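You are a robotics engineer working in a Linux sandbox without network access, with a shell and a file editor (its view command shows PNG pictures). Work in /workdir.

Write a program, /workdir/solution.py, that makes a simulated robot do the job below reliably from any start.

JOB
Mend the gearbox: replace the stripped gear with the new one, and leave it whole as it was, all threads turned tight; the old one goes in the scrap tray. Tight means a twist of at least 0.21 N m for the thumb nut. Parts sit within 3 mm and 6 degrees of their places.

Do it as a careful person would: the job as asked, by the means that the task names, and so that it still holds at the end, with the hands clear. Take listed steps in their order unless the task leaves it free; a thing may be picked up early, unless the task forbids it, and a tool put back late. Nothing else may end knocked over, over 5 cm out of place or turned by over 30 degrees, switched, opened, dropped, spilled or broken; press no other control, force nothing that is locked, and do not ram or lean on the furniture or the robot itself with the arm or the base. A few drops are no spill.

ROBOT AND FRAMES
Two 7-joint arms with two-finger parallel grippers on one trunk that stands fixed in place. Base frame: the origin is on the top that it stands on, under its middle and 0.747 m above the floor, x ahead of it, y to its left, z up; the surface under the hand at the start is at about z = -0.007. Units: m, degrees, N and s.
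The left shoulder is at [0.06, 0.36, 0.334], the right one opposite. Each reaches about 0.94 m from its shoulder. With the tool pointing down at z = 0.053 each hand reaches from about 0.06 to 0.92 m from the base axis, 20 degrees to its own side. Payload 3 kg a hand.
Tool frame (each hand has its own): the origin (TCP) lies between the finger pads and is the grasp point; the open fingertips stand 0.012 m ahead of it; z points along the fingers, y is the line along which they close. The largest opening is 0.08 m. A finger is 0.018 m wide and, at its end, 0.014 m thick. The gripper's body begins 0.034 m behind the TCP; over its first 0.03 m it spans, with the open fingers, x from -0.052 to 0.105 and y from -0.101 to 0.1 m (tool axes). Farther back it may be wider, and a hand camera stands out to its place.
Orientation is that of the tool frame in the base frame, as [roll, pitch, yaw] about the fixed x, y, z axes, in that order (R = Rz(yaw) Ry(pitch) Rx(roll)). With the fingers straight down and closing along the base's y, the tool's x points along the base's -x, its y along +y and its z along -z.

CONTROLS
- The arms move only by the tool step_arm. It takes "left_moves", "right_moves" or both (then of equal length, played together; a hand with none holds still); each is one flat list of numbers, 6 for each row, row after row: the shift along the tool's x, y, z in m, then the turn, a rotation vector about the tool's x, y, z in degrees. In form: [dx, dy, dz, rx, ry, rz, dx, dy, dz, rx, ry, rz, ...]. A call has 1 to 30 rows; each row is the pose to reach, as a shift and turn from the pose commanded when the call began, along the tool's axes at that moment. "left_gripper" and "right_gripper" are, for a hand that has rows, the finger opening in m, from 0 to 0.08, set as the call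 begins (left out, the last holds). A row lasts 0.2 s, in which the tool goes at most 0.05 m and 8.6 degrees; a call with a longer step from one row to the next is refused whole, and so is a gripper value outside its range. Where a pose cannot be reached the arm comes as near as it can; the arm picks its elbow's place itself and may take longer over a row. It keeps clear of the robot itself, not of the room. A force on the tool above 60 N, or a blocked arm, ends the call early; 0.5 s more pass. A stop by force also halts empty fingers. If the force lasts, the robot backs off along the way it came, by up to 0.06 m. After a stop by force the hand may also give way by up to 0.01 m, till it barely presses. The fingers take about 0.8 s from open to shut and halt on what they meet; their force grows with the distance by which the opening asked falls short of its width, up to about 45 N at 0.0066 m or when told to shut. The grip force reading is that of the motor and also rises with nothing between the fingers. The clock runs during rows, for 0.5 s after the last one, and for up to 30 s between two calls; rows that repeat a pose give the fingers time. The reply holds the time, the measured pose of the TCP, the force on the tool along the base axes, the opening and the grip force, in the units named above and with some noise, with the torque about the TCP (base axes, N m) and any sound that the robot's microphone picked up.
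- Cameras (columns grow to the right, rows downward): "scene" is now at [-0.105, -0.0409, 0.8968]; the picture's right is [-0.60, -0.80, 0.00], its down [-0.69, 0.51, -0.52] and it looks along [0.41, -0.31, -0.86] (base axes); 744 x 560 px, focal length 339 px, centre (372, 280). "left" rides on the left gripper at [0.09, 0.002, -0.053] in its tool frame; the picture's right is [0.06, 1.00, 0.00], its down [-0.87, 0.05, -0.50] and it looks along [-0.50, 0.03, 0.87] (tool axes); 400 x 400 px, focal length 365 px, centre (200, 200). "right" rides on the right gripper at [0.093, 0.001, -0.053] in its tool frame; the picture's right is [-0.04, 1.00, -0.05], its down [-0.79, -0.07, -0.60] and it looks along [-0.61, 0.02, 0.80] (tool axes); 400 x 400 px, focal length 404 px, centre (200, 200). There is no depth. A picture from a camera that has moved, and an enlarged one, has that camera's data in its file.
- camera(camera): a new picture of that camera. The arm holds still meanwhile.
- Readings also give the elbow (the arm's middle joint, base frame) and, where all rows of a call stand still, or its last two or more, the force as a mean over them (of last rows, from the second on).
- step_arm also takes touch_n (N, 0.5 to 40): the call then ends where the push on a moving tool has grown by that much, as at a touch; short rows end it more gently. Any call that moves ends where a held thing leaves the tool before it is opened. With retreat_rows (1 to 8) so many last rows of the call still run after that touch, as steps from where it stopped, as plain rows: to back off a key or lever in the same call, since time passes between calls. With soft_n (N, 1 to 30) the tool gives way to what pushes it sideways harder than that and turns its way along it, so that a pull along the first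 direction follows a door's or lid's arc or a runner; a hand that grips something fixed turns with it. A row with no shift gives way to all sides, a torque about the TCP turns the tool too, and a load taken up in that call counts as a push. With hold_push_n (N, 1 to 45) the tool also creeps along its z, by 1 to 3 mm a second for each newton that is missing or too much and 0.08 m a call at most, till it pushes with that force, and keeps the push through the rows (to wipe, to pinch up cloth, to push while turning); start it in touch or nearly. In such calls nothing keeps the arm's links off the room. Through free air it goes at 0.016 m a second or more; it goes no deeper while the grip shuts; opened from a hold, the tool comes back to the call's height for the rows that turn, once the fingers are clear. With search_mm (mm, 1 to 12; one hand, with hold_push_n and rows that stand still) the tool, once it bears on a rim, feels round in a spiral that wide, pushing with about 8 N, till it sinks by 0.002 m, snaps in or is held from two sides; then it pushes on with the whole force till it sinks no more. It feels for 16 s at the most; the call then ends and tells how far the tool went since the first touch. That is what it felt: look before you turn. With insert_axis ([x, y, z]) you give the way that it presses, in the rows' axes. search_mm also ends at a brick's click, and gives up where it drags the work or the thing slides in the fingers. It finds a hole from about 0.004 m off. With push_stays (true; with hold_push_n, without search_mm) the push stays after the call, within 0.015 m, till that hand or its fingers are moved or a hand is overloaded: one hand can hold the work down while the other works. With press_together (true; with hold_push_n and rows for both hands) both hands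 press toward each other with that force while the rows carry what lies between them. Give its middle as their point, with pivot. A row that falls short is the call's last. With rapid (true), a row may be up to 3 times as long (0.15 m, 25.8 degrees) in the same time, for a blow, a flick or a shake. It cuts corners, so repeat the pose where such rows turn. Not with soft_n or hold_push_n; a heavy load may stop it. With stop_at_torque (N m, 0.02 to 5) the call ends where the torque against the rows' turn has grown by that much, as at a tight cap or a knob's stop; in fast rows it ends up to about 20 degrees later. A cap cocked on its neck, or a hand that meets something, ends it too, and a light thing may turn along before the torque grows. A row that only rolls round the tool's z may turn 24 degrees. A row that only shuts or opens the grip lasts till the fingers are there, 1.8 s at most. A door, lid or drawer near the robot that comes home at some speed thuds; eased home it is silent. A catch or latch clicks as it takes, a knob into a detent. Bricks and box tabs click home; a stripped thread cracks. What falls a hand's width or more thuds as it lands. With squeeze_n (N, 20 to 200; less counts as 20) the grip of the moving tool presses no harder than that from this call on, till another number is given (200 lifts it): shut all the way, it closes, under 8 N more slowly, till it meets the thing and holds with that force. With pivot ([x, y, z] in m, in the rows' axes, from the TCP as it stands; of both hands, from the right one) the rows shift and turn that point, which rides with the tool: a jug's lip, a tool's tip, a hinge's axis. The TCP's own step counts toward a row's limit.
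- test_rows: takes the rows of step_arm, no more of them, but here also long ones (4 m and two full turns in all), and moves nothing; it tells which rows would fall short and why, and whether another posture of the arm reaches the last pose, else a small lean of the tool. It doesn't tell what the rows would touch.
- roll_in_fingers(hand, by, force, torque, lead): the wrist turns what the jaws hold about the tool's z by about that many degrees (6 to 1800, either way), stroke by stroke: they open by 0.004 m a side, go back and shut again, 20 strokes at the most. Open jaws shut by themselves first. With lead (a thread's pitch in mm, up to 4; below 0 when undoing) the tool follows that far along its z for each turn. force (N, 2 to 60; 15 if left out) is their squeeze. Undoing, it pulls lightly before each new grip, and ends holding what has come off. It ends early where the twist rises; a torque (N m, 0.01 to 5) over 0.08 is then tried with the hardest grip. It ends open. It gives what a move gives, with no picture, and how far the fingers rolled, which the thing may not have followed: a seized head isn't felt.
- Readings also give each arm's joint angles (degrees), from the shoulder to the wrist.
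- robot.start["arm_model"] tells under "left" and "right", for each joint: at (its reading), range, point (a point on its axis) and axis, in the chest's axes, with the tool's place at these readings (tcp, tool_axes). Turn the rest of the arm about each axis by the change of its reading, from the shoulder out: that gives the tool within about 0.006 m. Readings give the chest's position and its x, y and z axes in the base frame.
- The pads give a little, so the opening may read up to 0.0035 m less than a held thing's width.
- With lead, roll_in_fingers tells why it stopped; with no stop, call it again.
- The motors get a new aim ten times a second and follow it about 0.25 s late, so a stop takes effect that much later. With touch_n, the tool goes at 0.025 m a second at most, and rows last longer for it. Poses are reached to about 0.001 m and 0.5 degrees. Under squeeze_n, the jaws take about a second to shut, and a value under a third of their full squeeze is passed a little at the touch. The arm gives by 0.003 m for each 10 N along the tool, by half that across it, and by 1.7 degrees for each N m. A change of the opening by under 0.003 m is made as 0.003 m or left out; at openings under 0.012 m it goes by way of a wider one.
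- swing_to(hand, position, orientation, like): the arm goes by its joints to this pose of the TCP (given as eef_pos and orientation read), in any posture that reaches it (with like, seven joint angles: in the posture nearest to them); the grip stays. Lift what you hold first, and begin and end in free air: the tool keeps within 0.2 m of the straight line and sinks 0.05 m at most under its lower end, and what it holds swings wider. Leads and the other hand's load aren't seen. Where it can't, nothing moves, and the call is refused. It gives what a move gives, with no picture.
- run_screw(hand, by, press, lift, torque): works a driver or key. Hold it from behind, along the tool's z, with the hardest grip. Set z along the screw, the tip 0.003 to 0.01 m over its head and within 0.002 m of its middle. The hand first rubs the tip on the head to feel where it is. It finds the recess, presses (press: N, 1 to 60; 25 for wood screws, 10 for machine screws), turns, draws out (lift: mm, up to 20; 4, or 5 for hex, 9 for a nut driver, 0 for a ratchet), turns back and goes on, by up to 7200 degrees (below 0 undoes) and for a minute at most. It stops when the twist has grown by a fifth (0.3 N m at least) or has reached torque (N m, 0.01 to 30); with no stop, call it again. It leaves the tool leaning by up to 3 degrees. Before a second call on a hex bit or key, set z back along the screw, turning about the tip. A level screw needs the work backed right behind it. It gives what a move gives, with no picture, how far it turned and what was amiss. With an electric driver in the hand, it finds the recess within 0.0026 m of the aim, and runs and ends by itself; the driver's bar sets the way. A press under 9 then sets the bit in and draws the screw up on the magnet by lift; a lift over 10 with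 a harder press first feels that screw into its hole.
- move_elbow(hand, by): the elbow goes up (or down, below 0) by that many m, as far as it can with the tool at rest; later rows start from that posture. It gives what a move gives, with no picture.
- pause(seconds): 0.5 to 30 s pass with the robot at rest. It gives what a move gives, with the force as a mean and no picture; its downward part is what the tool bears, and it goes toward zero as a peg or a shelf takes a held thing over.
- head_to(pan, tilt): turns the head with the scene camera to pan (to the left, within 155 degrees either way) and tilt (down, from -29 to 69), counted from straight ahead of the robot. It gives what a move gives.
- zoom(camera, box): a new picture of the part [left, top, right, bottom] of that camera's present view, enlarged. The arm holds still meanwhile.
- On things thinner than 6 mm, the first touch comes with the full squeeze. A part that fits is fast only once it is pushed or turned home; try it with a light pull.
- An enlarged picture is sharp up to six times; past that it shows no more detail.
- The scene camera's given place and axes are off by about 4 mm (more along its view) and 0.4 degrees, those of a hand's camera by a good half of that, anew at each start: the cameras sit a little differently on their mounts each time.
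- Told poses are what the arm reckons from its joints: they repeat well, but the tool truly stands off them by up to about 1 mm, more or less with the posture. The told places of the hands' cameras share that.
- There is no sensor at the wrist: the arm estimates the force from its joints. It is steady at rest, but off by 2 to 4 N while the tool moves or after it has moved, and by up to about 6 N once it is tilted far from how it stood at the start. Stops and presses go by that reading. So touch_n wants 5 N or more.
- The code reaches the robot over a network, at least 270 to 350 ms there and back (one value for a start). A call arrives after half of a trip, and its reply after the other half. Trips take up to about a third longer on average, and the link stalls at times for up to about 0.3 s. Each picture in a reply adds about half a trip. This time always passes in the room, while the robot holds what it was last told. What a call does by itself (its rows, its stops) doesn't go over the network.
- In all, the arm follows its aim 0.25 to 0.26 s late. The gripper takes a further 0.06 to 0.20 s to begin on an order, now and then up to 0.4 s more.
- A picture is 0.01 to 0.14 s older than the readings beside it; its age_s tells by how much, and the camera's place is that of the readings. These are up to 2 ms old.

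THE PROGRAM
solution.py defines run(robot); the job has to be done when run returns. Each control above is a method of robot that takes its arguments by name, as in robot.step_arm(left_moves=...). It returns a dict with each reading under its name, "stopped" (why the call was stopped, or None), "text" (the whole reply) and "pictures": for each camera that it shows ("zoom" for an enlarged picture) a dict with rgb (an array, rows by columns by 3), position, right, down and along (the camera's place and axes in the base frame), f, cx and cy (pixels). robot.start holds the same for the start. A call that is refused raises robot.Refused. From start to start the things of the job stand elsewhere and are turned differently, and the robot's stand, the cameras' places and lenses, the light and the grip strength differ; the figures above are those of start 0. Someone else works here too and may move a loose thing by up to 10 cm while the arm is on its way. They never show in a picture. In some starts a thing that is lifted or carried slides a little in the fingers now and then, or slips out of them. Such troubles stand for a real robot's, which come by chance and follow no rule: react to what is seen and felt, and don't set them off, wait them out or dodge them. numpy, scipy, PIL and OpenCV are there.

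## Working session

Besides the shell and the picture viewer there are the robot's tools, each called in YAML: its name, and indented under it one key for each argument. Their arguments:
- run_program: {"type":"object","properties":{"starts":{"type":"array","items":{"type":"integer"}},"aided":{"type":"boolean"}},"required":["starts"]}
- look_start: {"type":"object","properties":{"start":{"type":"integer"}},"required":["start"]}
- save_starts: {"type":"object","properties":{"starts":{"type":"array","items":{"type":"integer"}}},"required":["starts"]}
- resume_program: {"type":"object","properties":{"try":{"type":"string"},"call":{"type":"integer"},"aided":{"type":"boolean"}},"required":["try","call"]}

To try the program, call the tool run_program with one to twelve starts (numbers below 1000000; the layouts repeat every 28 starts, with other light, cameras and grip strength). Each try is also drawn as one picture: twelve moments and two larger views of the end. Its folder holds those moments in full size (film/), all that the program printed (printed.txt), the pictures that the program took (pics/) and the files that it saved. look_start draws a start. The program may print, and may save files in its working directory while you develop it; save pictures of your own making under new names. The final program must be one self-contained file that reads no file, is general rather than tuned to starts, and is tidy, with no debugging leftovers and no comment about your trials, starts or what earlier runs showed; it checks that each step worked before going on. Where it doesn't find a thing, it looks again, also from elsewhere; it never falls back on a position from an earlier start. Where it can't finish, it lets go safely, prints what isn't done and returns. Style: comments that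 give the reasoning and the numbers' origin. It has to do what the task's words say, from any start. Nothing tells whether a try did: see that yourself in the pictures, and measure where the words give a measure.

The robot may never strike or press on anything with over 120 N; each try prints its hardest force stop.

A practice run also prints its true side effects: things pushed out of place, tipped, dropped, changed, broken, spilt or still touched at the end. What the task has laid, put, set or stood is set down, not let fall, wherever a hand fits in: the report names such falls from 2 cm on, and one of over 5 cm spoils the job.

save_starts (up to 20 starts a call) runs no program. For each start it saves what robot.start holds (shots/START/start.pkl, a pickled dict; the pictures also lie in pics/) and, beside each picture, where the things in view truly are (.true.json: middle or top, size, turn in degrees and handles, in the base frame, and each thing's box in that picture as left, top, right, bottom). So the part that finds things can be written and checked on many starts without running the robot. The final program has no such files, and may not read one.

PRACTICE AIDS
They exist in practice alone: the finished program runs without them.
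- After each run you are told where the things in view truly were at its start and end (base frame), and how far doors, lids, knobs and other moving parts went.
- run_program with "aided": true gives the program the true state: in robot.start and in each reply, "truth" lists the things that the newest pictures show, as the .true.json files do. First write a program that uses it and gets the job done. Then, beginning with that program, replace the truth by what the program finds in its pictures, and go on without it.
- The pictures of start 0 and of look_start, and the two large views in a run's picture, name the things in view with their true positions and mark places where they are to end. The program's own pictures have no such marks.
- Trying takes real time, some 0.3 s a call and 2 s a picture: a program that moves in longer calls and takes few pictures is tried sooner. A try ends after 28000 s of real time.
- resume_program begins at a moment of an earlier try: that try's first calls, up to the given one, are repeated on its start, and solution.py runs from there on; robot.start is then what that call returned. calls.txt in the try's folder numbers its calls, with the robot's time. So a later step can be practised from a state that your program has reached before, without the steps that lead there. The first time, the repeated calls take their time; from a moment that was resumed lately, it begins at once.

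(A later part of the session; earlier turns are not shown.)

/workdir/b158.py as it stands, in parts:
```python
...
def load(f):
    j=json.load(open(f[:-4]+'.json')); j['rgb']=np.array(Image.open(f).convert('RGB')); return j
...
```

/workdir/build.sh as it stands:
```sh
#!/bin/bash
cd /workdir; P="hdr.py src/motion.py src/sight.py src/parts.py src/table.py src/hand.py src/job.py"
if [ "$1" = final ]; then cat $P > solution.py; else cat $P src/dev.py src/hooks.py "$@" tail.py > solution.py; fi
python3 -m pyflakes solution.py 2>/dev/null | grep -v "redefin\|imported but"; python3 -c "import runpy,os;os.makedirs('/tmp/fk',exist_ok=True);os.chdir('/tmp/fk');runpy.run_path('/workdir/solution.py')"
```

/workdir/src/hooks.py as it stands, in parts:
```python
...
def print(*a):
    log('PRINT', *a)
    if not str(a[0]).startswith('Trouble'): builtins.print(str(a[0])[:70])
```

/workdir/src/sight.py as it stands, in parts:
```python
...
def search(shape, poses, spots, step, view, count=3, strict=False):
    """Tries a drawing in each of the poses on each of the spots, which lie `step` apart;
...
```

run_program:
  starts: [113,132,124,96,120,106,102,109]
  aided: true

```text
start 113: the program ran to its end; ended at 2198 s after 1157 calls; force stops 1, the hardest at 60 N; side effects: none; picture: runs/058_start113/film.png
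truly, at the start (base frame, m): gearbox housing middle [0.232, -0.221, 0.044], turned -164.0 degrees; step gear middle [0.246, -0.217, 0.049], turned -164.0 degrees; new gear middle [0.377, -0.169, 0.009], turned -55.0 degrees; gear bridge middle [0.232, -0.221, 0.071], turned -164.0 degrees; thumb nut middle [0.303, -0.201, 0.084], turned -164.0 degrees; thumb nut middle [0.161, -0.241, 0.086], turned 107.0 degrees; stripped gear middle [0.212, -0.226, 0.054], turned -164.0 degrees; scrap tray top [0.522, -0.417, 0.002], turned -63.0 degrees; gearbox leaflet middle [0.585, -0.063, 0.139], turned -81.0 degrees; scrap tray middle [0.522, -0.417, 0.012], turned -63.0 degrees
truly, at the end (base frame, m): gearbox housing middle [0.233, -0.219, 0.044], turned -164.0 degrees; step gear middle [0.248, -0.214, 0.049], turned -163.0 degrees; new gear middle [0.214, -0.224, 0.054], turned 44.0 degrees; gear bridge middle [0.234, -0.218, 0.071], turned -164.0 degrees; thumb nut middle [0.304, -0.199, 0.084], turned -68.0 degrees; thumb nut middle [0.163, -0.239, 0.084], turned -5.0 degrees; stripped gear middle [0.521, -0.416, 0.012], turned 34.0 degrees; scrap tray top [0.523, -0.417, 0.002], turned -63.0 degrees
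truly, parts that move: motor pinion turns from 0 (shut) to 360 (open) degrees: -0 at the start, -0 to -0 on the way, 0 at the end
The gearbox is mended; its nuts took 0.52 and 0.40 N m.

start 132: the program ran to its end; ended at 1589 s after 806 calls; force stops 0; side effects: none; picture: runs/058_start132/film.png
truly, at the start (base frame, m): gearbox housing middle [0.368, -0.321, 0.043], turned -114.0 degrees; step gear middle [0.374, -0.307, 0.047], turned -114.0 degrees; new gear middle [0.354, -0.546, 0.008], turned 30.0 degrees; gear bridge middle [0.368, -0.321, 0.069], turned -114.0 degrees; thumb nut middle [0.397, -0.254, 0.084], turned -13.0 degrees; thumb nut middle [0.339, -0.387, 0.082], turned -114.0 degrees; stripped gear middle [0.36, -0.339, 0.052], turned -114.0 degrees; scrap tray top [0.274, -0.705, 0.002], turned -128.0 degrees; gearbox leaflet middle [0.572, -0.427, 0.139], turned -97.0 degrees; wheel motor middle [0.371, 0.233, 0.023], turned -97.0 degrees; scrap tray middle [0.274, -0.705, 0.013], turned -128.0 degrees
truly, at the end (base frame, m): gearbox housing middle [0.368, -0.321, 0.043], turned -114.0 degrees; step gear middle [0.374, -0.308, 0.047], turned -115.0 degrees; new gear middle [0.36, -0.339, 0.052], turned 94.0 degrees; gear bridge middle [0.368, -0.321, 0.069], turned -114.0 degrees; thumb nut middle [0.398, -0.255, 0.082], turned 24.0 degrees; thumb nut middle [0.338, -0.386, 0.082], turned 97.0 degrees; stripped gear middle [0.273, -0.705, 0.012], turned 162.0 degrees; scrap tray top [0.274, -0.705, 0.002], turned -128.0 degrees
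truly, parts that move: motor pinion turns from 0 (shut) to 360 (open) degrees: -0 at the start, -0 to -0 on the way, -0 at the end
The gearbox is mended; its nuts took 0.63 and 0.58 N m.

start 124: the program ran to its end; ended at 2195 s after 1139 calls; force stops 0; side effects: none; picture: runs/058_start124/film.png
truly, at the start (base frame, m): gearbox housing middle [0.34, -0.29, 0.045], turned -99.0 degrees; step gear middle [0.343, -0.273, 0.051], turned -99.0 degrees; new gear middle [0.275, -0.671, 0.006], turned -42.0 degrees; gear bridge middle [0.34, -0.29, 0.075], turned -99.0 degrees; thumb nut middle [0.353, -0.209, 0.093], turned -170.0 degrees; thumb nut middle [0.328, -0.371, 0.09], turned -99.0 degrees; stripped gear middle [0.337, -0.312, 0.056], turned -99.0 degrees; gearbox leaflet middle [0.547, -0.414, 0.134], turned -88.0 degrees; scrap tray middle [0.259, -0.514, 0.009], turned -9.0 degrees
truly, at the end (base frame, m): gearbox housing middle [0.332, -0.29, 0.045], turned -103.0 degrees; step gear middle [0.336, -0.274, 0.051], turned -103.0 degrees; new gear middle [0.327, -0.312, 0.056], turned 91.0 degrees; gear bridge middle [0.332, -0.29, 0.075], turned -103.0 degrees; thumb nut middle [0.351, -0.21, 0.09], turned 11.0 degrees; thumb nut middle [0.313, -0.37, 0.09], turned 135.0 degrees; stripped gear middle [0.26, -0.516, 0.01], turned 143.0 degrees; scrap tray top [0.26, -0.515, -0.001], turned -9.0 degrees
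truly, parts that move: motor pinion turns from 0 (shut) to 360 (open) degrees: 0 at the start, 0 to 0 on the way, 0 at the end
The gearbox is mended; its nuts took 0.35 and 0.32 N m.

start 96: the program ran to its end; ended at 1412 s after 698 calls; force stops 0; side effects: none; picture: runs/058_start96/film.png
truly, at the start (base frame, m): gearbox housing middle [0.34, -0.29, 0.045], turned -99.0 degrees; step gear middle [0.343, -0.273, 0.051], turned -99.0 degrees; new gear middle [0.275, -0.671, 0.006], turned -42.0 degrees; gear bridge middle [0.34, -0.29, 0.075], turned -99.0 degrees; thumb nut middle [0.353, -0.209, 0.093], turned -170.0 degrees; thumb nut middle [0.328, -0.371, 0.09], turned -99.0 degrees; stripped gear middle [0.337, -0.312, 0.056], turned -99.0 degrees; gearbox leaflet middle [0.547, -0.414, 0.134], turned -88.0 degrees; scrap tray middle [0.259, -0.514, 0.009], turned -9.0 degrees; motor pinion middle [0.348, -0.239, 0.039], turned to 0.0 degrees (shut 0.0, open 360.0); wheel motor middle [0.316, 0.216, 0.02], turned -91.0 degrees
truly, at the end (base frame, m): gearbox housing middle [0.341, -0.29, 0.045], turned -99.0 degrees; step gear middle [0.344, -0.273, 0.051], turned -99.0 degrees; new gear middle [0.338, -0.312, 0.056], turned 95.0 degrees; gear bridge middle [0.341, -0.289, 0.075], turned -99.0 degrees; thumb nut middle [0.354, -0.209, 0.09], turned 19.0 degrees; thumb nut middle [0.328, -0.371, 0.09], turned 105.0 degrees; stripped gear middle [0.259, -0.514, 0.01], turned -172.0 degrees; scrap tray top [0.259, -0.514, -0.001], turned -9.0 degrees
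truly, parts that move: motor pinion turns from 0 (shut) to 360 (open) degrees: 0 at the start, 0 to 0 on the way, -0 at the end
The gearbox is mended; its nuts took 0.42 and 0.39 N m.

start 120: the program ran to its end; ended at 1717 s after 891 calls; force stops 0; side effects: none; picture: runs/058_start120/film.png
truly, at the start (base frame, m): gearbox housing middle [0.318, -0.329, 0.043], turned -84.0 degrees; step gear middle [0.317, -0.314, 0.048], turned -84.0 degrees; new gear middle [0.282, -0.551, 0.007], turned -152.0 degrees; gear bridge middle [0.318, -0.329, 0.07], turned -84.0 degrees; thumb nut middle [0.31, -0.255, 0.085], turned 145.0 degrees; thumb nut middle [0.326, -0.404, 0.085], turned 127.0 degrees; stripped gear middle [0.321, -0.35, 0.053], turned -84.0 degrees; scrap tray top [0.332, -0.692, 0.0], turned -55.0 degrees; gearbox leaflet middle [0.586, -0.493, 0.136], turned -85.0 degrees; control board middle [0.288, 0.116, 0.007], turned -87.0 degrees; scrap tray middle [0.332, -0.692, 0.01], turned -55.0 degrees; wheel motor middle [0.341, 0.243, 0.022], turned -91.0 degrees
truly, at the end (base frame, m): gearbox housing middle [0.317, -0.327, 0.043], turned -84.0 degrees; step gear middle [0.316, -0.312, 0.048], turned -91.0 degrees; new gear middle [0.32, -0.348, 0.053], turned -69.0 degrees; gear bridge middle [0.317, -0.327, 0.07], turned -84.0 degrees; thumb nut middle [0.31, -0.253, 0.084], turned 154.0 degrees; thumb nut middle [0.325, -0.402, 0.084], turned 160.0 degrees; stripped gear middle [0.335, -0.695, 0.01], turned 152.0 degrees; scrap tray top [0.333, -0.692, 0.0], turned -55.0 degrees
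truly, parts that move: motor pinion turns from 0 (shut) to 360 (open) degrees: 0 at the start, 0 to 14.2 on the way, 14.2 at the end
The gearbox is mended; its nuts took 0.41 and 0.47 N m.

start 106: the program ran to its end; ended at 1601 s after 846 calls; force stops 0; side effects: none; picture: runs/058_start106/film.png
truly, at the start (base frame, m): gearbox housing middle [0.276, -0.234, 0.042], turned -66.0 degrees; step gear middle [0.27, -0.221, 0.047], turned -66.0 degrees; new gear middle [0.344, -0.437, 0.007], turned -100.0 degrees; gear bridge middle [0.276, -0.234, 0.069], turned -66.0 degrees; thumb nut middle [0.247, -0.169, 0.083], turned -33.0 degrees; thumb nut middle [0.306, -0.3, 0.083], turned -147.0 degrees; stripped gear middle [0.285, -0.252, 0.052], turned -66.0 degrees; gearbox leaflet middle [0.6, -0.341, 0.141], turned -84.0 degrees; scrap tray middle [0.24, -0.653, 0.011], turned 12.0 degrees
truly, at the end (base frame, m): gearbox housing middle [0.274, -0.235, 0.042], turned -68.0 degrees; step gear middle [0.269, -0.221, 0.047], turned -68.0 degrees; new gear middle [0.281, -0.253, 0.052], turned -15.0 degrees; gear bridge middle [0.274, -0.234, 0.069], turned -68.0 degrees; thumb nut middle [0.247, -0.168, 0.082], turned 122.0 degrees; thumb nut middle [0.301, -0.302, 0.082], turned -114.0 degrees
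truly, parts that move: motor pinion turns from 0 (shut) to 360 (open) degrees: 0 at the start, 0 to 0 on the way, 0 at the end
The gearbox is mended; its nuts took 0.64 and 0.45 N m.

start 102: the program ran to its end; ended at 1837 s after 966 calls; force stops 0; side effects: none; picture: runs/058_start102/film.png
truly, at the start (base frame, m): gearbox housing middle [0.115, -0.175, 0.042], turned -111.0 degrees; step gear middle [0.12, -0.161, 0.047], turned -111.0 degrees; new gear middle [0.401, -0.213, 0.008], turned -18.0 degrees; gear bridge middle [0.115, -0.175, 0.069], turned -111.0 degrees; thumb nut middle [0.141, -0.108, 0.083], turned 37.0 degrees; thumb nut middle [0.089, -0.243, 0.084], turned 34.0 degrees; stripped gear middle [0.108, -0.194, 0.052], turned -111.0 degrees; scrap tray top [0.374, -0.423, 0.001], turned 156.0 degrees; gearbox leaflet middle [0.582, -0.156, 0.128], turned -98.0 degrees; scrap tray middle [0.374, -0.423, 0.011], turned 156.0 degrees
truly, at the end (base frame, m): gearbox housing middle [0.116, -0.169, 0.042], turned -113.0 degrees; step gear middle [0.121, -0.156, 0.047], turned -112.0 degrees; new gear middle [0.108, -0.188, 0.052], turned 93.0 degrees; gear bridge middle [0.116, -0.168, 0.069], turned -113.0 degrees; thumb nut middle [0.144, -0.102, 0.082], turned 131.0 degrees; thumb nut middle [0.088, -0.236, 0.082], turned 136.0 degrees; stripped gear middle [0.382, -0.421, 0.011], turned 137.0 degrees; scrap tray top [0.374, -0.423, 0.001], turned 156.0 degrees
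truly, parts that move: motor pinion turns from 0 (shut) to 360 (open) degrees: 0 at the start, 0 to 0 on the way, 0 at the end
The gearbox is mended; its nuts took 0.49 and 0.47 N m.

start 109: the program ran to its end; ended at 1500 s after 743 calls; force stops 0; side effects: none; picture: runs/058_start109/film.png
truly, at the start (base frame, m): gearbox housing middle [0.219, -0.322, 0.044], turned -80.0 degrees; step gear middle [0.216, -0.308, 0.049], turned -80.0 degrees; new gear middle [0.296, -0.515, 0.009], turned -20.0 degrees; gear bridge middle [0.219, -0.322, 0.072], turned -80.0 degrees; thumb nut middle [0.207, -0.249, 0.085], turned -80.0 degrees; thumb nut middle [0.231, -0.395, 0.088], turned -40.0 degrees; stripped gear middle [0.222, -0.343, 0.054], turned -80.0 degrees; scrap tray top [0.237, -0.685, 0.002], turned -111.0 degrees; scrap tray middle [0.237, -0.685, 0.012], turned -111.0 degrees
truly, at the end (base frame, m): gearbox housing middle [0.221, -0.323, 0.044], turned -82.0 degrees; step gear middle [0.219, -0.308, 0.049], turned -82.0 degrees; new gear middle [0.225, -0.343, 0.054], turned 84.0 degrees; gear bridge middle [0.222, -0.322, 0.071], turned -82.0 degrees; thumb nut middle [0.211, -0.25, 0.085], turned -112.0 degrees; thumb nut middle [0.232, -0.396, 0.085], turned 49.0 degrees
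truly, parts that move: motor pinion turns from 0 (shut) to 360 (open) degrees: 0 at the start, 0 to 0 on the way, 0 at the end
The gearbox is mended; its nuts took 0.75 and 0.62 N m.
```

```bash
cd /workdir; grep -h -E "PRINT|Traceback" runs/058_*/log.txt | cut -c1-150; python3 tw3.py 58 58 2 | grep start | cut -c5-240; python3 tw2.py 58 58 | grep press
```

```text
237 t571 PRINT Trouble in fitting the new gear: the new gear slipped out of the fingers
966 t1837 PRINT The gearbox is mended; its nuts took 0.49 and 0.47 N m.
846 t1601 PRINT The gearbox is mended; its nuts took 0.64 and 0.45 N m.
182 t408 PRINT Trouble in taking the first nut off: the thumb nut slipped out of the fingers
743 t1500 PRINT The gearbox is mended; its nuts took 0.75 and 0.62 N m.
139 t326 PRINT Trouble in taking the first nut off: the thumb nut is stuck
175 t401 PRINT Trouble in taking the first nut off: the thumb nut is stuck
392 t868 PRINT Trouble in putting the first nut on: the thumb nut slipped out of the fingers
961 t1854 PRINT Trouble in putting the second nut on: the hand was stopped in row 1 (right hand): the force on the tool passed its limit at 60 N (the 
1157 t2198 PRINT The gearbox is mended; its nuts took 0.52 and 0.40 N m.
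285 t642 PRINT Trouble in putting the stripped gear in the tray: the stripped gear slipped out of the fingers
891 t1716 PRINT The gearbox is mended; its nuts took 0.41 and 0.47 N m.
911 t1757 PRINT Trouble in leaving the gearbox in its place, with its nuts tight: the gearbox is not back in its place
1055 t2021 PRINT Trouble in leaving the gearbox in its place, with its nuts tight: the gearbox is not back in its place
1139 t2194 PRINT The gearbox is mended; its nuts took 0.35 and 0.32 N m.
326 t714 PRINT Trouble in putting the first nut on: the thumb nut slipped out of the fingers
806 t1589 PRINT The gearbox is mended; its nuts took 0.63 and 0.58 N m.
698 t1412 PRINT The gearbox is mended; its nuts took 0.42 and 0.39 N m.
start102 t0 0.41 0.24/9/0.0 0.42/16/0.0 0.29/16/0.0 0.41/23/0.0 box 0.0
start102 t0 0.45 0.33/23/0.0 0.26/23/0.0 0.32/30/0.2 0.45/30/0.2 box 0.0
start102 t1 0.47 0.51/30/0.0 0.47/30/-0.1 box 0.0
start102 t35 0.49 0.28/30/0.0 0.36/30/0.0 0.49/30/0.0 box 0.0
start106 t0 0.42 0.17/9/0.0 0.28/16/0.0 0.18/23/0.0 0.4/30/0.0 0.42/30/0.0 box -1.0
start106 t0 0.53 0.3/30/0.0 0.19/30/0.0 0.28/30/0.2 0.34/30/0.2 0.53/30/0.2 box 0.0
start106 t15 0.64 0.4/30/0.0 0.41/30/0.2 0.64/30/0.2 box -1.0
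start106 t25 0.45 0.37/30/0.0 0.45/30/0.0 box 0.0
start109 t0 0.6 0.27/9/0.0 0.36/16/0.0 0.08/16/0.0 0.6/23/0.0 box 0.0
start109 t0 0.51 0.3/23/0.0 0.5/30/0.0 0.2/30/0.0 0.23/30/0.3 0.51/30/0.3 box 0.0
start109 t40 0.62 0.46/30/0.0 0.62/30/0.0 box 0.0
start113 t0 0.44 0.23/9/0.0 0.36/16/0.0 0.44/16/0.0 box -1.0
start113 t0 0.42 0.3/16/0.0 0.4/23/0.3 0.42/23/0.3 box -1.0
start113 t10 0.52 0.41/23/0.0 None/23/0.3 0.52/16/0.0 box 0.0
start113 t45 0.4 0.52/16/0.0 0.4/16/0.0 box 0.0
start120 t0 0.36 0.16/9/0.0 0.26/16/0.0 0.39/23/0.0 0.34/23/0.2 0.36/23/0.5 box -1.0
start120 t0 0.51 0.28/23/0.0 0.32/30/0.0 None/30/0.5 0.22/23/0.0 0.51/23/0.0 box 0.0
start120 t15 0.41 None/23/0.0 0.36/16/-0.2 0.36/16/0.2 0.27/16/0.4 0.41/9/-0.5 box 0.0
start120 t15 0.47 0.35/9/0.0 0.47/9/0.2 box 0.0
start124 t0 0.55 0.44/9/0.0 -0.15/9/0.0 0.02/16/-0.3 0.35/23/-0.3 0.37/23/-0.3 0.09/23/-0.3 0.55/30/-0.3 box -12.0
start124 t0 0.46 0.39/30/0.0 0.18/30/0.0 0.22/30/0.0 0.26/30/0.0 0.46/30/0.0 box -8.0
start124 t0 0 0.15/30/0.0 0.03/30/0.0 box 0.0
start124 t0 0.28 -0.15/30/0.0 0.22/30/0.0 0.43/30/0.0 0.09/30/0.0 0.37/30/0.0 0.28/30/0.0 0.28/30/0.0 box -13.0
start124 t0 0.32 0.21/30/0.0 0.19/30/0.0 0.4/30/0.0 0.39/30/0.0 0.13/30/0.0 0.32/30/0.0 box -8.0
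start124 t0 0.68 0.45/30/0.0 0.68/30/0.0 box -2.0
start124 t20 0.65 0.47/30/0.0 0.21/30/0.0 0.31/30/0.0 -0.07/30/0.0 0.12/30/0.0 0.23/30/0.3 0.17/30/0.0 0.6/30/0.0 0.65/30/0.0 box -18.0
start124 t20 0.35 0.3/30/0.0 -0.02/30/0.0 -0.04/30/0.0 0.37/30/0.0 0/30/0.0 0.57/30/0.3 0.02/30/0.3 0.31/30/0.3 -0.07/30/0.3 0.59/30/0.3 0.35/30/0.3 box -24.0
start124 t1 0.67 0.21/30/0.0 0.48/30/0.0 0.67/30/0.0 box -4.0
start124 t25 0.57 0.21/30/0.0 0.05/30/0.0 0.54/30/0.0 -0.04/30/0.0 0.11/30/0.0 -0.02/30/0.0 0.44/30/0.0 0.57/30/0.3 box -17.0
start124 t25 0.72 0.45/30/0.0 -0.25/30/0.0 0.34/30/0.0 0.14/30/0.0 0.13/30/0.0 0.32/30/0.3 0.1/30/0.0 0.41/30/0.0 -0.02/30/0.0 0.29/30/0.0 0.37/30/0.0 0.28/30/0.0 0.72/30/0.0 box -28.0
start124 t0 0.35 0.58/30/0.0 0.35/30/0.0 box -2.0
start124 t20 0.42 0.19/30/0.0 0.5/30/0.0 0.42/30/0.0 box -5.0
start124 t20 0.32 0.54/30/0.0 0.32/30/0.0 box -2.0
start132 t0 0.51 0.22/9/0.0 0.48/16/0.0 0.51/16/0.4 box 0.0
start132 t0 0 0.15/16/0.0 0.04/23/0.0 box 0.0
start132 t0 0 0.23/16/0.0 0.25/23/0.0 0.16/30/0.0 0.08/30/0.0 0.03/30/0.2 0.02/30/0.2 box -1.0
start132 t0 0.51 0.27/16/0.0 0.27/23/0.0 0.38/30/0.0 0.51/30/0.0 box 0.0
start132 t14 0.58 0.47/30/0.0 None/30/0.4 0.28/23/-0.6 0.58/23/-0.6 box 0.0
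start96 t0 0.42 0.44/9/0.0 0.42/9/0.0 box 0.0
start96 t0 0.59 0.24/9/0.0 0.35/16/0.0 0.27/16/0.0 0.59/23/0.5 box 0.0
start96 t15 0.39 0.39/23/0.0 0.37/23/0.3 0.39/23/0.9 box 0.0
tilt 0 press 9 n 32 drop [-0.2  0.   0.1] force [ 6.  9. 11.] twist [-0.03  0.02  0.27]
tilt 0 press 16 n 25 drop [-0.1  0.   0.2] force [15. 16. 18.] twist [0.   0.26 0.43]
tilt 0 press 23 n 27 drop [0.  0.1 0.3] force [20. 24. 28.] twist [0.02 0.28 0.46]
tilt 0 press 30 n 60 drop [-0.1  0.1  0.4] force [28. 32. 36.] twist [0.01 0.28 0.51]
tilt 5 press 9 n 3 drop [-0.1  0.   0.1] force [ 9. 10. 10.] twist [0.36 0.41 0.46]
tilt 5 press 16 n 4 drop [0.5 0.8 1.2] force [17. 17. 17.] twist [0.3  0.36 0.47]
tilt 5 press 23 n 8 drop [-0.3  0.9  2. ] force [20. 23. 26.] twist [0.32 0.39 0.5 ]
tilt 5 press 30 n 53 drop [-0.1  0.1  0.4] force [30. 34. 39.] twist [-0.02  0.32  0.57]
tilt 28 press 16 n 2 drop [0. 0. 0.] force [15. 18. 21.] twist [0.41 0.46 0.51]
tilt 28 press 30 n 6 drop [-0.1  0.   0.1] force [36. 39. 42.] twist [0.32 0.48 0.68]
```

```bash
cd /workdir && awk '$1>=953 && $1<=963' runs/058_start113/trace.txt | sed -E "s/step_arm \{'right_moves'://; s/'right_gripper'/g/; s/ \[\]$//" | cut -c1-330; echo; grep -E " twist | draw_tight| walk |finish" runs/058_start124/log.txt | python3 -c "
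import sys,re
o=[]
for l in sys.stdin:
    m=re.search(r' twist (\S+) (\S+) \[(.*?)\] T\(thumb nut \[(.*?),(.*?),.*?\] y(\S+) t\S+\) (\S+)',l)
    if m:
        if float(m[2])>0 and float(m[2])!=22.5 or float(m[2])<0 or m[1]=='None' or float(m[1])>0.08: o.append('%s(%s)@%d'%(m[1],m[2],(float(m[6])-float(m[7]))%360))
        elif o and o[-1].startswith('free'): o[-1]='free%s@%d'%(m[1],(float(m[6])-float(m[7]))%360)
        else: o.append('free')
    else: print(' '.join(o).replace('(2.5)',''),'|',' '.join(l.split()[2:4])); o=[]
" | cut -c1-260
```

```text
953 1843.7 (7,[-0.0011,0.0006,0.0036,0.0,0.0,22.5]),g:0.0,'stop_at_torque':0.25} [0.2328,-0.0441,0.0933] [179.9,0.0,10.6] [0.6,-1.0,12.0] [-0.07,-0.15,0.05] 0.0261 38.1 [41.9,1.4,19.0,163.1,-1.8,15.6,-128.0]
954 1844.8 (1,[0.0008,-0.0009,-0.0037,0.0,0.0,0.0])} [0.2328,-0.0441,0.0933] [179.9,0.0,10.6] [-1.0,0.4,1.5] [0.06,-0.21,0.02] 0.0261 38.1 [41.9,1.4,19.0,163.1,-1.8,15.6,-128.0]
955 1846.1 (1,[0.0,0.0,0.0,0.0,0.0,0.0]),g:0.038} [0.2328,-0.0442,0.0932] [-180.0,0.0,10.1] [-2.3,1.3,2.1] [-0.01,-0.22,-0.02] 0.0383 0.0 [41.9,1.4,19.0,163.1,-1.7,15.6,-127.6]
956 1846.1 camera {'camera':'right'}       
957 1849.8 (7,[-0.0008,0.0009,0.0036,0.0,0.0,22.5]),g:0.0,'stop_at_torque':0.25} [0.2328,-0.0444,0.0932] [-180.0,0.0,-12.2] [-0.9,-2.8,11.9] [-0.16,-0.2,-0.1] 0.0261 37.6 [42.7,1.4,18.2,163.2,-1.4,15.6,-105.5]
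958 1850.8 (1,[0.0003,-0.0012,-0.0035,0.0,0.0,0.0])} [0.2328,-0.0444,0.0932] [-180.0,0.0,-12.2] [-1.5,-1.5,0.2] [-0.08,-0.28,-0.1] 0.0261 38.1 [42.7,1.3,18.2,163.2,-1.5,15.6,-105.5]
959 1852.0 (1,[0.0,0.0,0.0,0.0,0.0,0.0]),g:0.038} [0.2328,-0.0431,0.093] [-180.0,0.0,-12.1] [-0.9,2.0,-0.2] [-0.15,-0.13,-0.09] 0.0383 0.1 [42.7,1.5,18.2,163.0,-1.7,15.6,-105.3]
960 1852.0 camera {'camera':'right'}       
961 1854.3 (7,[-0.0003,0.0012,0.0036,0.0,0.0,22.5]),g:0.0,'stop_at_torque':0.25} [0.2325,-0.0444,0.0931] [179.9,0.0,-12.2] [-1.0,0.8,1.5] [-0.13,-0.17,0.05] 0.0261 38.3 [42.7,1.3,18.3,163.2,-1.6,15.6,-105.4] ['stopped in row 1 (right hand): the force on the tool passed its limit at 60 N (the readings are from after the stop); th
962 1855.5 (1,[0.0,0.0,0.0,0.0,0.0,0.0]),g:0.036} [0.2325,-0.0444,0.0931] [-180.0,0.0,-12.2] [-2.2,3.0,0.8] [-0.14,-0.31,0.04] 0.0363 0.1 [42.7,1.3,18.3,163.2,-1.6,15.6,-105.3]
963 1857.0 (3,[0.0,0.0001,-0.04,0.0,0.0,0.0])} [0.2321,-0.0442,0.1331] [-180.0,0.0,-12.2] [-2.0,2.6,1.1] [-0.19,-0.24,0.03] 0.0363 0.0 [44.2,-7.8,18.7,163.5,6.2,24.0,-110.8]

 | walk 0.0129
-0.02(-22.5)@311 -0.02(-22.5)@333 -0.01(-22.5)@22 -0.03(-22.5)@45 0.25(22.5)@187 0.02@185 | draw_tight 0
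0.25(22.5)@174 -0.12@171 | draw_tight 0
free 0.14(22.5)@127 0.25(22.5)@124 0@122 | draw_tight 0
free0.03@145 0.25(22.5)@134 0.04@132 | draw_tight 0
0.25(22.5)@125 -0.01@123 | draw_tight 0
0.25(22.5)@120 0.44@119 -0.15@119 0.02@119 0.35@118 0.37@118 0.09@117 0.55@117 | draw_tight 0.55
0.02(-28.9)@120 0.39@119 0.18@117 0.22@117 0.26@117 0.46@116 | draw_tight 0.46
0.25(22.5)@317 -0.04@315 | draw_tight 0
0.25(22.5)@301 0.15@298 0.03@296 | draw_tight 0
free0.05@205 0.13(22.5)@182 0.25(22.5)@175 0@172 | draw_tight 0
free0.02@127 0.25(22.5)@114 0.01@112 | draw_tight 0
free-0.05@45 0.25(22.5)@37 0.03@35 | draw_tight 0
free-0.31@246 -0.15@245 0.22@244 0.43@244 0.09@243 0.37@243 0.28@243 0.28@243 | draw_tight 0.28
-0.08(-28)@248 0.21@247 0.19@246 0.4@244 0.39@244 0.13@243 0.32@243 | draw_tight 0.32
 | walk 0.002
0.45@116 0.68@116 | draw_tight 0.68
0.47@243 0.21@243 0.31@243 -0.07@242 0.12@242 0.23@241 0.17@241 0.6@241 0.65@241 | draw_tight 0.65
0.05(-24.7)@241 0.3@241 -0.02@241 -0.04@241 0.37@240 0@241 0.57@240 0.02@240 0.31@240 -0.07@240 0.59@239 0.35@240 | draw_tight 0.35
 | walk 0.0026
0.21@115 0.48@115 0.67@114 | draw_tight 0.67
0.21@239 0.05@240 0.54@239 -0.04@239 0.11@239 -0.02@239 0.44@239 0.57@239 | draw_tight 0.57
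0.11(-24.2)@239 0.45@239 -0.25@239 0.34@239 0.14@239 0.13@238 0.32@239 0.1@238 0.41@238 -0.02@238 0.29@238 0.37@237 0.28@237 0.72@238 | draw_tight 0.72
 | walk 0.0026
0.58@114 0.35@114 | draw_tight 0.35
0.19@237 0.5@238 0.42@237 | draw_tight 0.42
-0.01(-12.9)@238 0.54@238 0.32@238 | draw_tight 0.32
 | finish T(thumb
```

```bash
cd /workdir && ./build.sh final && python3 lint.py; awk 'length>120' solution.py | wc -l; md5sum solution.py; cp -r src old/src_059; grep -nE "truth|open\(|pickle|log\(" solution.py | head; diff <(cat old/src_048/job.py) src/job.py | grep -c '^[<>]'; ls runs | sed 's/.*start//' | sort -n | uniq | tail -8 | tr '\n' ' '
```

```text
unused [('run', 2318), ('_', 539)]
undefined {'trouble'}
self attrs {'_replace'}
ways_to_lie {'self'}
by_rim {'self'}
0
c64192fb800e8d40f461fdff29fe4c13  solution.py
724:        red, green, blue = np.log(cv2.GaussianBlur(view.rgb, (0, 0), 0.8) + 4).transpose(2, 0, 1)
1773:        def way_is_open():
1779:        if not way_is_open():
61
176 177 178 179 180 203 231 259 
```

run_program:
  starts: [181,182,183,184,185,186,187,188,189,190,191,287]

```text
start 181: the program ran to its end; ended at 1476 s after 743 calls; force stops 0; side effects: none; picture: runs/059_start181/film.png
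truly, at the start (base frame, m): gearbox housing middle [0.281, -0.274, 0.045], turned -50.0 degrees; step gear middle [0.271, -0.262, 0.05], turned -50.0 degrees; new gear middle [0.411, -0.208, 0.007], turned -179.0 degrees; gear bridge middle [0.281, -0.274, 0.074], turned -50.0 degrees; thumb nut middle [0.23, -0.213, 0.089], turned -50.0 degrees; thumb nut middle [0.332, -0.336, 0.089], turned -50.0 degrees; stripped gear middle [0.295, -0.291, 0.055], turned -50.0 degrees; scrap tray top [0.29, -0.488, 0.0], turned -106.0 degrees; gearbox leaflet middle [0.592, -0.14, 0.137], turned -92.0 degrees; scrap tray middle [0.29, -0.488, 0.011], turned -106.0 degrees
truly, at the end (base frame, m): gearbox housing middle [0.279, -0.274, 0.045], turned -52.0 degrees; step gear middle [0.269, -0.262, 0.05], turned -52.0 degrees; new gear middle [0.293, -0.292, 0.055], turned -149.0 degrees; gear bridge middle [0.279, -0.274, 0.074], turned -52.0 degrees; thumb nut middle [0.23, -0.211, 0.089], turned 136.0 degrees; thumb nut middle [0.328, -0.337, 0.089], turned -143.0 degrees; stripped gear middle [0.301, -0.489, 0.011], turned -96.0 degrees; scrap tray top [0.291, -0.488, 0.0], turned -106.0 degrees
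truly, parts that move: motor pinion turns from 0 (shut) to 360 (open) degrees: -0 at the start, -0 to -0 on the way, -0 at the end
The gearbox is mended; its nuts took 0.50 and 0.70 N m.

start 182: the program ran to its end; ended at 1790 s after 963 calls; force stops 0; side effects: none; picture: runs/059_start182/film.png
truly, at the start (base frame, m): gearbox housing middle [0.222, -0.203, 0.045], turned -49.0 degrees; step gear middle [0.211, -0.19, 0.05], turned -49.0 degrees; new gear middle [0.264, -0.435, 0.006], turned 43.0 degrees; gear bridge middle [0.222, -0.203, 0.075], turned -49.0 degrees; thumb nut middle [0.169, -0.141, 0.092], turned -31.0 degrees; thumb nut middle [0.276, -0.265, 0.092], turned 118.0 degrees; stripped gear middle [0.237, -0.22, 0.056], turned -49.0 degrees; gearbox leaflet middle [0.534, -0.405, 0.132], turned -96.0 degrees; scrap tray middle [0.196, -0.599, 0.008], turned -119.0 degrees
truly, at the end (base frame, m): gearbox housing middle [0.223, -0.204, 0.045], turned -50.0 degrees; step gear middle [0.212, -0.191, 0.05], turned -50.0 degrees; new gear middle [0.238, -0.221, 0.056], turned -174.0 degrees; gear bridge middle [0.224, -0.203, 0.075], turned -50.0 degrees; thumb nut middle [0.17, -0.141, 0.09], turned 178.0 degrees; thumb nut middle [0.276, -0.266, 0.09], turned 167.0 degrees
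truly, parts that move: motor pinion turns from 0 (shut) to 360 (open) degrees: 0 at the start, 0 to 0 on the way, -0 at the end
The gearbox is mended; its nuts took 0.55 and 0.72 N m.

start 183: the program ran to its end; ended at 1522 s after 791 calls; force stops 0; side effects: none; picture: runs/059_start183/film.png
truly, at the start (base frame, m): gearbox housing middle [0.397, -0.326, 0.039], turned -35.0 degrees; step gear middle [0.385, -0.317, 0.044], turned -35.0 degrees; new gear middle [0.34, -0.707, 0.003], turned 70.0 degrees; gear bridge middle [0.397, -0.326, 0.067], turned -35.0 degrees; thumb nut middle [0.336, -0.283, 0.081], turned 142.0 degrees; thumb nut middle [0.459, -0.37, 0.081], turned 77.0 degrees; stripped gear middle [0.415, -0.338, 0.049], turned -35.0 degrees; scrap tray top [0.433, -0.656, -0.004], turned 138.0 degrees; gearbox leaflet middle [0.65, -0.552, 0.13], turned -87.0 degrees; scrap tray middle [0.433, -0.656, 0.006], turned 138.0 degrees; control board middle [0.269, 0.087, 0.002], turned -111.0 degrees; wheel motor middle [0.325, 0.181, 0.018], turned -86.0 degrees
truly, at the end (base frame, m): gearbox housing middle [0.394, -0.327, 0.039], turned -37.0 degrees; step gear middle [0.382, -0.317, 0.044], turned -37.0 degrees; new gear middle [0.411, -0.339, 0.049], turned -134.0 degrees; gear bridge middle [0.395, -0.326, 0.067], turned -37.0 degrees; thumb nut middle [0.334, -0.282, 0.08], turned 138.0 degrees; thumb nut middle [0.455, -0.372, 0.08], turned 114.0 degrees; stripped gear middle [0.432, -0.653, 0.006], turned -178.0 degrees; scrap tray top [0.433, -0.656, -0.004], turned 138.0 degrees
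truly, parts that move: motor pinion turns from 0 (shut) to 360 (open) degrees: 0 at the start, 0 to 0 on the way, 0 at the end
Trouble in fitting the bridge: the jaws did not close on the bridge
The gearbox is mended; its nuts took 0.66 and 0.59 N m.

start 184: the program ran to its end; ended at 1462 s after 731 calls; force stops 0; side effects: none; picture: runs/059_start184/film.png
truly, at the start (base frame, m): gearbox housing middle [0.38, -0.318, 0.04], turned -63.0 degrees; step gear middle [0.373, -0.305, 0.045], turned -63.0 degrees; new gear middle [0.451, -0.562, 0.005], turned 11.0 degrees; gear bridge middle [0.38, -0.318, 0.067], turned -63.0 degrees; thumb nut middle [0.346, -0.253, 0.08], turned -63.0 degrees; thumb nut middle [0.413, -0.383, 0.081], turned -157.0 degrees; stripped gear middle [0.389, -0.336, 0.049], turned -63.0 degrees; scrap tray top [0.46, -0.697, -0.001], turned -77.0 degrees; gearbox leaflet middle [0.59, -0.3, 0.133], turned -84.0 degrees; motor pinion middle [0.358, -0.277, 0.034], turned to -0.0 degrees (shut 0.0, open 360.0); scrap tray middle [0.46, -0.697, 0.009], turned -77.0 degrees
truly, at the end (base frame, m): gearbox housing middle [0.379, -0.317, 0.04], turned -63.0 degrees; step gear middle [0.372, -0.303, 0.045], turned -63.0 degrees; new gear middle [0.387, -0.335, 0.049], turned 103.0 degrees; gear bridge middle [0.378, -0.316, 0.067], turned -63.0 degrees; thumb nut middle [0.346, -0.251, 0.08], turned 33.0 degrees; thumb nut middle [0.411, -0.382, 0.08], turned -142.0 degrees; stripped gear middle [0.461, -0.698, 0.009], turned 176.0 degrees; scrap tray top [0.46, -0.697, -0.001], turned -77.0 degrees
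truly, parts that move: motor pinion turns from 0 (shut) to 360 (open) degrees: -0 at the start, -0 to -0 on the way, 0 at the end
The gearbox is mended; its nuts took 0.38 and 0.38 N m.

start 185: the program ran to its end; ended at 1603 s after 809 calls; force stops 1, the hardest at 60 N; side effects: none; picture: runs/059_start185/film.png
truly, at the start (base frame, m): gearbox housing middle [0.169, -0.165, 0.041], turned -47.0 degrees; step gear middle [0.159, -0.154, 0.046], turned -47.0 degrees; new gear middle [0.338, -0.241, 0.006], turned 177.0 degrees; gear bridge middle [0.169, -0.165, 0.068], turned -47.0 degrees; thumb nut middle [0.119, -0.112, 0.082], turned 75.0 degrees; thumb nut middle [0.22, -0.218, 0.084], turned -72.0 degrees; stripped gear middle [0.183, -0.18, 0.051], turned -47.0 degrees; scrap tray top [0.346, -0.371, 0.0], turned -71.0 degrees; gearbox leaflet middle [0.551, 0.007, 0.133], turned -89.0 degrees; scrap tray middle [0.346, -0.371, 0.01], turned -71.0 degrees
truly, at the end (base frame, m): gearbox housing middle [0.168, -0.167, 0.041], turned -47.0 degrees; step gear middle [0.158, -0.156, 0.046], turned -47.0 degrees; new gear middle [0.183, -0.182, 0.051], turned -89.0 degrees; gear bridge middle [0.169, -0.166, 0.068], turned -47.0 degrees; thumb nut middle [0.119, -0.113, 0.082], turned 82.0 degrees; thumb nut middle [0.218, -0.22, 0.082], turned 123.0 degrees; stripped gear middle [0.346, -0.371, 0.01], turned -52.0 degrees; scrap tray top [0.346, -0.371, 0.0], turned -71.0 degrees
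truly, parts that move: motor pinion turns from 0 (shut) to 360 (open) degrees: 0 at the start, 0 to 0 on the way, -0 at the end
The gearbox is mended; its nuts took 0.65 and 0.67 N m.

start 186: the program ran to its end; ended at 1668 s after 847 calls; force stops 1, the hardest at 60 N; side effects: none; picture: runs/059_start186/film.png
truly, at the start (base frame, m): gearbox housing middle [0.115, -0.175, 0.042], turned -111.0 degrees; step gear middle [0.12, -0.161, 0.047], turned -111.0 degrees; new gear middle [0.401, -0.213, 0.008], turned -18.0 degrees; gear bridge middle [0.115, -0.175, 0.069], turned -111.0 degrees; thumb nut middle [0.141, -0.108, 0.083], turned 37.0 degrees; thumb nut middle [0.089, -0.243, 0.084], turned 34.0 degrees; stripped gear middle [0.108, -0.194, 0.052], turned -111.0 degrees; scrap tray top [0.374, -0.423, 0.001], turned 156.0 degrees; gearbox leaflet middle [0.582, -0.156, 0.128], turned -98.0 degrees; scrap tray middle [0.374, -0.423, 0.011], turned 156.0 degrees
truly, at the end (base frame, m): gearbox housing middle [0.111, -0.173, 0.042], turned -115.0 degrees; step gear middle [0.117, -0.16, 0.047], turned -115.0 degrees; new gear middle [0.102, -0.192, 0.052], turned 66.0 degrees; gear bridge middle [0.111, -0.173, 0.069], turned -114.0 degrees; thumb nut middle [0.141, -0.108, 0.082], turned 60.0 degrees; thumb nut middle [0.08, -0.239, 0.082], turned 103.0 degrees; stripped gear middle [0.382, -0.422, 0.011], turned 129.0 degrees; scrap tray top [0.374, -0.423, 0.001], turned 156.0 degrees
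truly, parts that move: motor pinion turns from 0 (shut) to 360 (open) degrees: 0 at the start, 0 to 0 on the way, 0 at the end
Trouble in putting the second nut on: the hand was stopped in row 4 (right hand): the force on the tool passed its limit at 60 N (the readings are from after the stop); the commanded pose is now the measured one
The gearbox is mended; its nuts took 0.38 and 0.63 N m.

start 187: the program ran to its end; ended at 1328 s after 701 calls; force stops 0; side effects: none; picture: runs/059_start187/film.png
truly, at the start (base frame, m): gearbox housing middle [0.444, -0.257, 0.042], turned -62.0 degrees; step gear middle [0.437, -0.244, 0.047], turned -62.0 degrees; new gear middle [0.317, -0.359, 0.007], turned 137.0 degrees; gear bridge middle [0.444, -0.257, 0.07], turned -62.0 degrees; thumb nut middle [0.409, -0.192, 0.084], turned -76.0 degrees; thumb nut middle [0.479, -0.323, 0.083], turned -62.0 degrees; stripped gear middle [0.454, -0.275, 0.052], turned -62.0 degrees; scrap tray top [0.32, -0.629, 0.001], turned -89.0 degrees; gearbox leaflet middle [0.668, -0.385, 0.134], turned -87.0 degrees; scrap tray middle [0.32, -0.629, 0.012], turned -89.0 degrees
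truly, at the end (base frame, m): gearbox housing middle [0.442, -0.258, 0.042], turned -62.0 degrees; step gear middle [0.435, -0.245, 0.047], turned -64.0 degrees; new gear middle [0.452, -0.276, 0.052], turned -127.0 degrees; gear bridge middle [0.442, -0.258, 0.07], turned -62.0 degrees; thumb nut middle [0.407, -0.193, 0.083], turned 79.0 degrees; thumb nut middle [0.477, -0.323, 0.083], turned 179.0 degrees; stripped gear middle [0.319, -0.629, 0.011], turned 173.0 degrees; scrap tray top [0.32, -0.629, 0.001], turned -89.0 degrees
truly, parts that move: motor pinion turns from 0 (shut) to 360 (open) degrees: 0 at the start, 0 to 0 on the way, 0 at the end
The gearbox is mended; its nuts took 0.47 and 0.48 N m.

start 188: the program ran to its end; ended at 1397 s after 684 calls; force stops 0; side effects: none; picture: runs/059_start188/film.png
truly, at the start (base frame, m): gearbox housing middle [0.368, -0.321, 0.043], turned -114.0 degrees; step gear middle [0.374, -0.307, 0.047], turned -114.0 degrees; new gear middle [0.354, -0.546, 0.008], turned 30.0 degrees; gear bridge middle [0.368, -0.321, 0.069], turned -114.0 degrees; thumb nut middle [0.397, -0.254, 0.084], turned -13.0 degrees; thumb nut middle [0.339, -0.387, 0.082], turned -114.0 degrees; stripped gear middle [0.36, -0.339, 0.052], turned -114.0 degrees; gearbox leaflet middle [0.572, -0.427, 0.139], turned -97.0 degrees; scrap tray middle [0.274, -0.705, 0.013], turned -128.0 degrees; motor pinion middle [0.387, -0.279, 0.037], turned to -0.0 degrees (shut 0.0, open 360.0)
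truly, at the end (base frame, m): gearbox housing middle [0.369, -0.321, 0.043], turned -114.0 degrees; step gear middle [0.375, -0.308, 0.047], turned -114.0 degrees; new gear middle [0.361, -0.339, 0.052], turned 91.0 degrees; gear bridge middle [0.368, -0.321, 0.069], turned -114.0 degrees; thumb nut middle [0.398, -0.255, 0.082], turned 16.0 degrees; thumb nut middle [0.34, -0.387, 0.082], turned 80.0 degrees; stripped gear middle [0.274, -0.706, 0.012], turned 162.0 degrees; scrap tray top [0.275, -0.706, 0.002], turned -128.0 degrees
truly, parts that move: motor pinion turns from 0 (shut) to 360 (open) degrees: -0 at the start, -0 to -0 on the way, -0 at the end
The gearbox is mended; its nuts took 0.47 and 0.46 N m.

start 189: the program ran to its end; ended at 1539 s after 735 calls; force stops 0; side effects: none; picture: runs/059_start189/film.png
truly, at the start (base frame, m): gearbox housing middle [0.358, -0.311, 0.04], turned -99.0 degrees; step gear middle [0.36, -0.297, 0.045], turned -99.0 degrees; gear bridge middle [0.358, -0.311, 0.066], turned -99.0 degrees; thumb nut middle [0.369, -0.241, 0.08], turned -99.0 degrees; thumb nut middle [0.347, -0.382, 0.08], turned -99.0 degrees; stripped gear middle [0.355, -0.331, 0.049], turned -99.0 degrees; scrap tray top [0.282, -0.678, -0.001], turned -75.0 degrees; gearbox leaflet middle [0.548, -0.526, 0.13], turned -94.0 degrees; motor pinion middle [0.365, -0.267, 0.034], turned to -0.0 degrees (shut 0.0, open 360.0); scrap tray middle [0.282, -0.678, 0.009], turned -75.0 degrees
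truly, at the end (base frame, m): gearbox housing middle [0.358, -0.31, 0.04], turned -98.0 degrees; step gear middle [0.36, -0.296, 0.045], turned -98.0 degrees; new gear middle [0.355, -0.33, 0.049], turned -1.0 degrees; gear bridge middle [0.359, -0.311, 0.066], turned -98.0 degrees; thumb nut middle [0.368, -0.239, 0.08], turned -171.0 degrees; thumb nut middle [0.348, -0.381, 0.08], turned 140.0 degrees; stripped gear middle [0.282, -0.675, 0.009], turned 166.0 degrees; scrap tray top [0.282, -0.678, -0.001], turned -75.0 degrees
truly, parts that move: motor pinion turns from 0 (shut) to 360 (open) degrees: -0 at the start, -0 to -0 on the way, 0 at the end
Trouble in taking the second nut off: the thumb nut slipped out of the fingers
The gearbox is mended; its nuts took 0.45 and 0.43 N m.

start 190: the program ran to its end; ended at 1686 s after 906 calls; force stops 0; side effects: none; picture: runs/059_start190/film.png
truly, at the start (base frame, m): gearbox housing middle [0.276, -0.234, 0.042], turned -66.0 degrees; step gear middle [0.27, -0.221, 0.047], turned -66.0 degrees; new gear middle [0.344, -0.437, 0.007], turned -100.0 degrees; gear bridge middle [0.276, -0.234, 0.069], turned -66.0 degrees; thumb nut middle [0.247, -0.168, 0.083], turned -33.0 degrees; thumb nut middle [0.306, -0.3, 0.083], turned -147.0 degrees; stripped gear middle [0.285, -0.252, 0.052], turned -66.0 degrees; scrap tray middle [0.24, -0.653, 0.011], turned 12.0 degrees; gearbox leaflet middle [0.601, -0.34, 0.141], turned -84.0 degrees; wheel motor middle [0.297, 0.232, 0.023], turned -84.0 degrees
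truly, at the end (base frame, m): gearbox housing middle [0.277, -0.234, 0.042], turned -65.0 degrees; step gear middle [0.271, -0.221, 0.047], turned -65.0 degrees; new gear middle [0.285, -0.253, 0.052], turned -10.0 degrees; gear bridge middle [0.277, -0.234, 0.069], turned -65.0 degrees; thumb nut middle [0.247, -0.169, 0.082], turned 124.0 degrees; thumb nut middle [0.307, -0.3, 0.082], turned -112.0 degrees
truly, parts that move: motor pinion turns from 0 (shut) to 360 (open) degrees: 0 at the start, 0 to 0 on the way, 0 at the end
The gearbox is mended; its nuts took 0.69 and 0.63 N m.

start 191: the program ran to its end; ended at 1516 s after 775 calls; force stops 0; side effects: none; picture: runs/059_start191/film.png
truly, at the start (base frame, m): gearbox housing middle [0.331, -0.28, 0.048], turned -79.0 degrees; step gear middle [0.328, -0.265, 0.053], turned -79.0 degrees; new gear middle [0.333, -0.428, 0.01], turned -144.0 degrees; gear bridge middle [0.331, -0.28, 0.077], turned -79.0 degrees; thumb nut middle [0.317, -0.203, 0.092], turned 11.0 degrees; thumb nut middle [0.345, -0.357, 0.094], turned 151.0 degrees; stripped gear middle [0.335, -0.302, 0.058], turned -79.0 degrees; scrap tray top [0.45, -0.622, 0.004], turned -123.0 degrees; scrap tray middle [0.45, -0.622, 0.013], turned -123.0 degrees; gearbox leaflet middle [0.615, -0.371, 0.13], turned -85.0 degrees
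truly, at the end (base frame, m): gearbox housing middle [0.33, -0.281, 0.048], turned -80.0 degrees; step gear middle [0.327, -0.265, 0.053], turned -80.0 degrees; new gear middle [0.334, -0.303, 0.058], turned -52.0 degrees; gear bridge middle [0.329, -0.281, 0.077], turned -80.0 degrees; thumb nut middle [0.317, -0.204, 0.091], turned 76.0 degrees; thumb nut middle [0.343, -0.358, 0.091], turned 93.0 degrees; stripped gear middle [0.451, -0.623, 0.014], turned -161.0 degrees; scrap tray top [0.45, -0.622, 0.004], turned -123.0 degrees
truly, parts that move: motor pinion turns from 0 (shut) to 360 (open) degrees: 0 at the start, 0 to 0 on the way, -0 at the end
The gearbox is mended; its nuts took 0.64 and 0.68 N m.

start 287: the program ran to its end; ended at 1399 s after 731 calls; force stops 0; side effects: none; picture: runs/059_start287/film.png
truly, at the start (base frame, m): gearbox housing middle [0.265, -0.357, 0.044], turned -155.0 degrees; step gear middle [0.279, -0.351, 0.049], turned -155.0 degrees; new gear middle [0.342, -0.505, 0.007], turned 144.0 degrees; gear bridge middle [0.265, -0.357, 0.072], turned -155.0 degrees; thumb nut middle [0.334, -0.325, 0.086], turned 80.0 degrees; stripped gear middle [0.246, -0.366, 0.054], turned -155.0 degrees; gearbox leaflet middle [0.583, -0.268, 0.121], turned -89.0 degrees
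truly, at the end (base frame, m): gearbox housing middle [0.263, -0.357, 0.044], turned -156.0 degrees; step gear middle [0.277, -0.351, 0.049], turned -156.0 degrees; new gear middle [0.244, -0.365, 0.054], turned -157.0 degrees; gear bridge middle [0.264, -0.357, 0.071], turned -156.0 degrees; thumb nut middle [0.332, -0.326, 0.085], turned 27.0 degrees; thumb nut middle [0.194, -0.388, 0.085], turned 10.0 degrees; stripped gear middle [0.363, -0.63, 0.011], turned 176.0 degrees; scrap tray top [0.363, -0.631, 0.001], turned -85.0 degrees
truly, parts that move: motor pinion turns from 0 (shut) to 360 (open) degrees: -0 at the start, -0 to -0 on the way, 0 at the end
The gearbox is mended; its nuts took 0.54 and 0.54 N m.
```

```bash
cd /workdir && python3 - <<'EOF'
import glob,json,numpy as np
from PIL import Image,ImageDraw
out=Image.new('RGB',(1200,600))
for r,(run,P) in enumerate((('059_start182',[0.196,-0.599,0.008]),('059_start190',[0.24,-0.653,0.011]))):
    c=[]
    for f in sorted(glob.glob(f'runs/{run}/pics/*_right.json'),key=lambda f:int(f.split('/')[-1].split('_')[0])):
        j=json.load(open(f)); d=np.array(P)-j['position']; z=d@j['along']
        u,v=j['f']*d@j['right']/z+j['cx'],j['f']*d@j['down']/z+j['cy']
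        if z>0 and 30<u<370 and 20<v<330: c.append((f,u,v,z))
    near=[x for x in c if x[3]<0.25]
    for i,(f,u,v,z) in enumerate(near[-2:]+c[-2:]):
        im=Image.open(f[:-5]+'.png').convert('RGB'); d=ImageDraw.Draw(im); d.text((4,4),run[4:]+' '+f.split('/')[-1][:-5],fill='cyan')
        out.paste(im.resize((300,300)),(300*i,300*r))
out.save('v/tray059.png')
EOF
```

```text
(no output)
```

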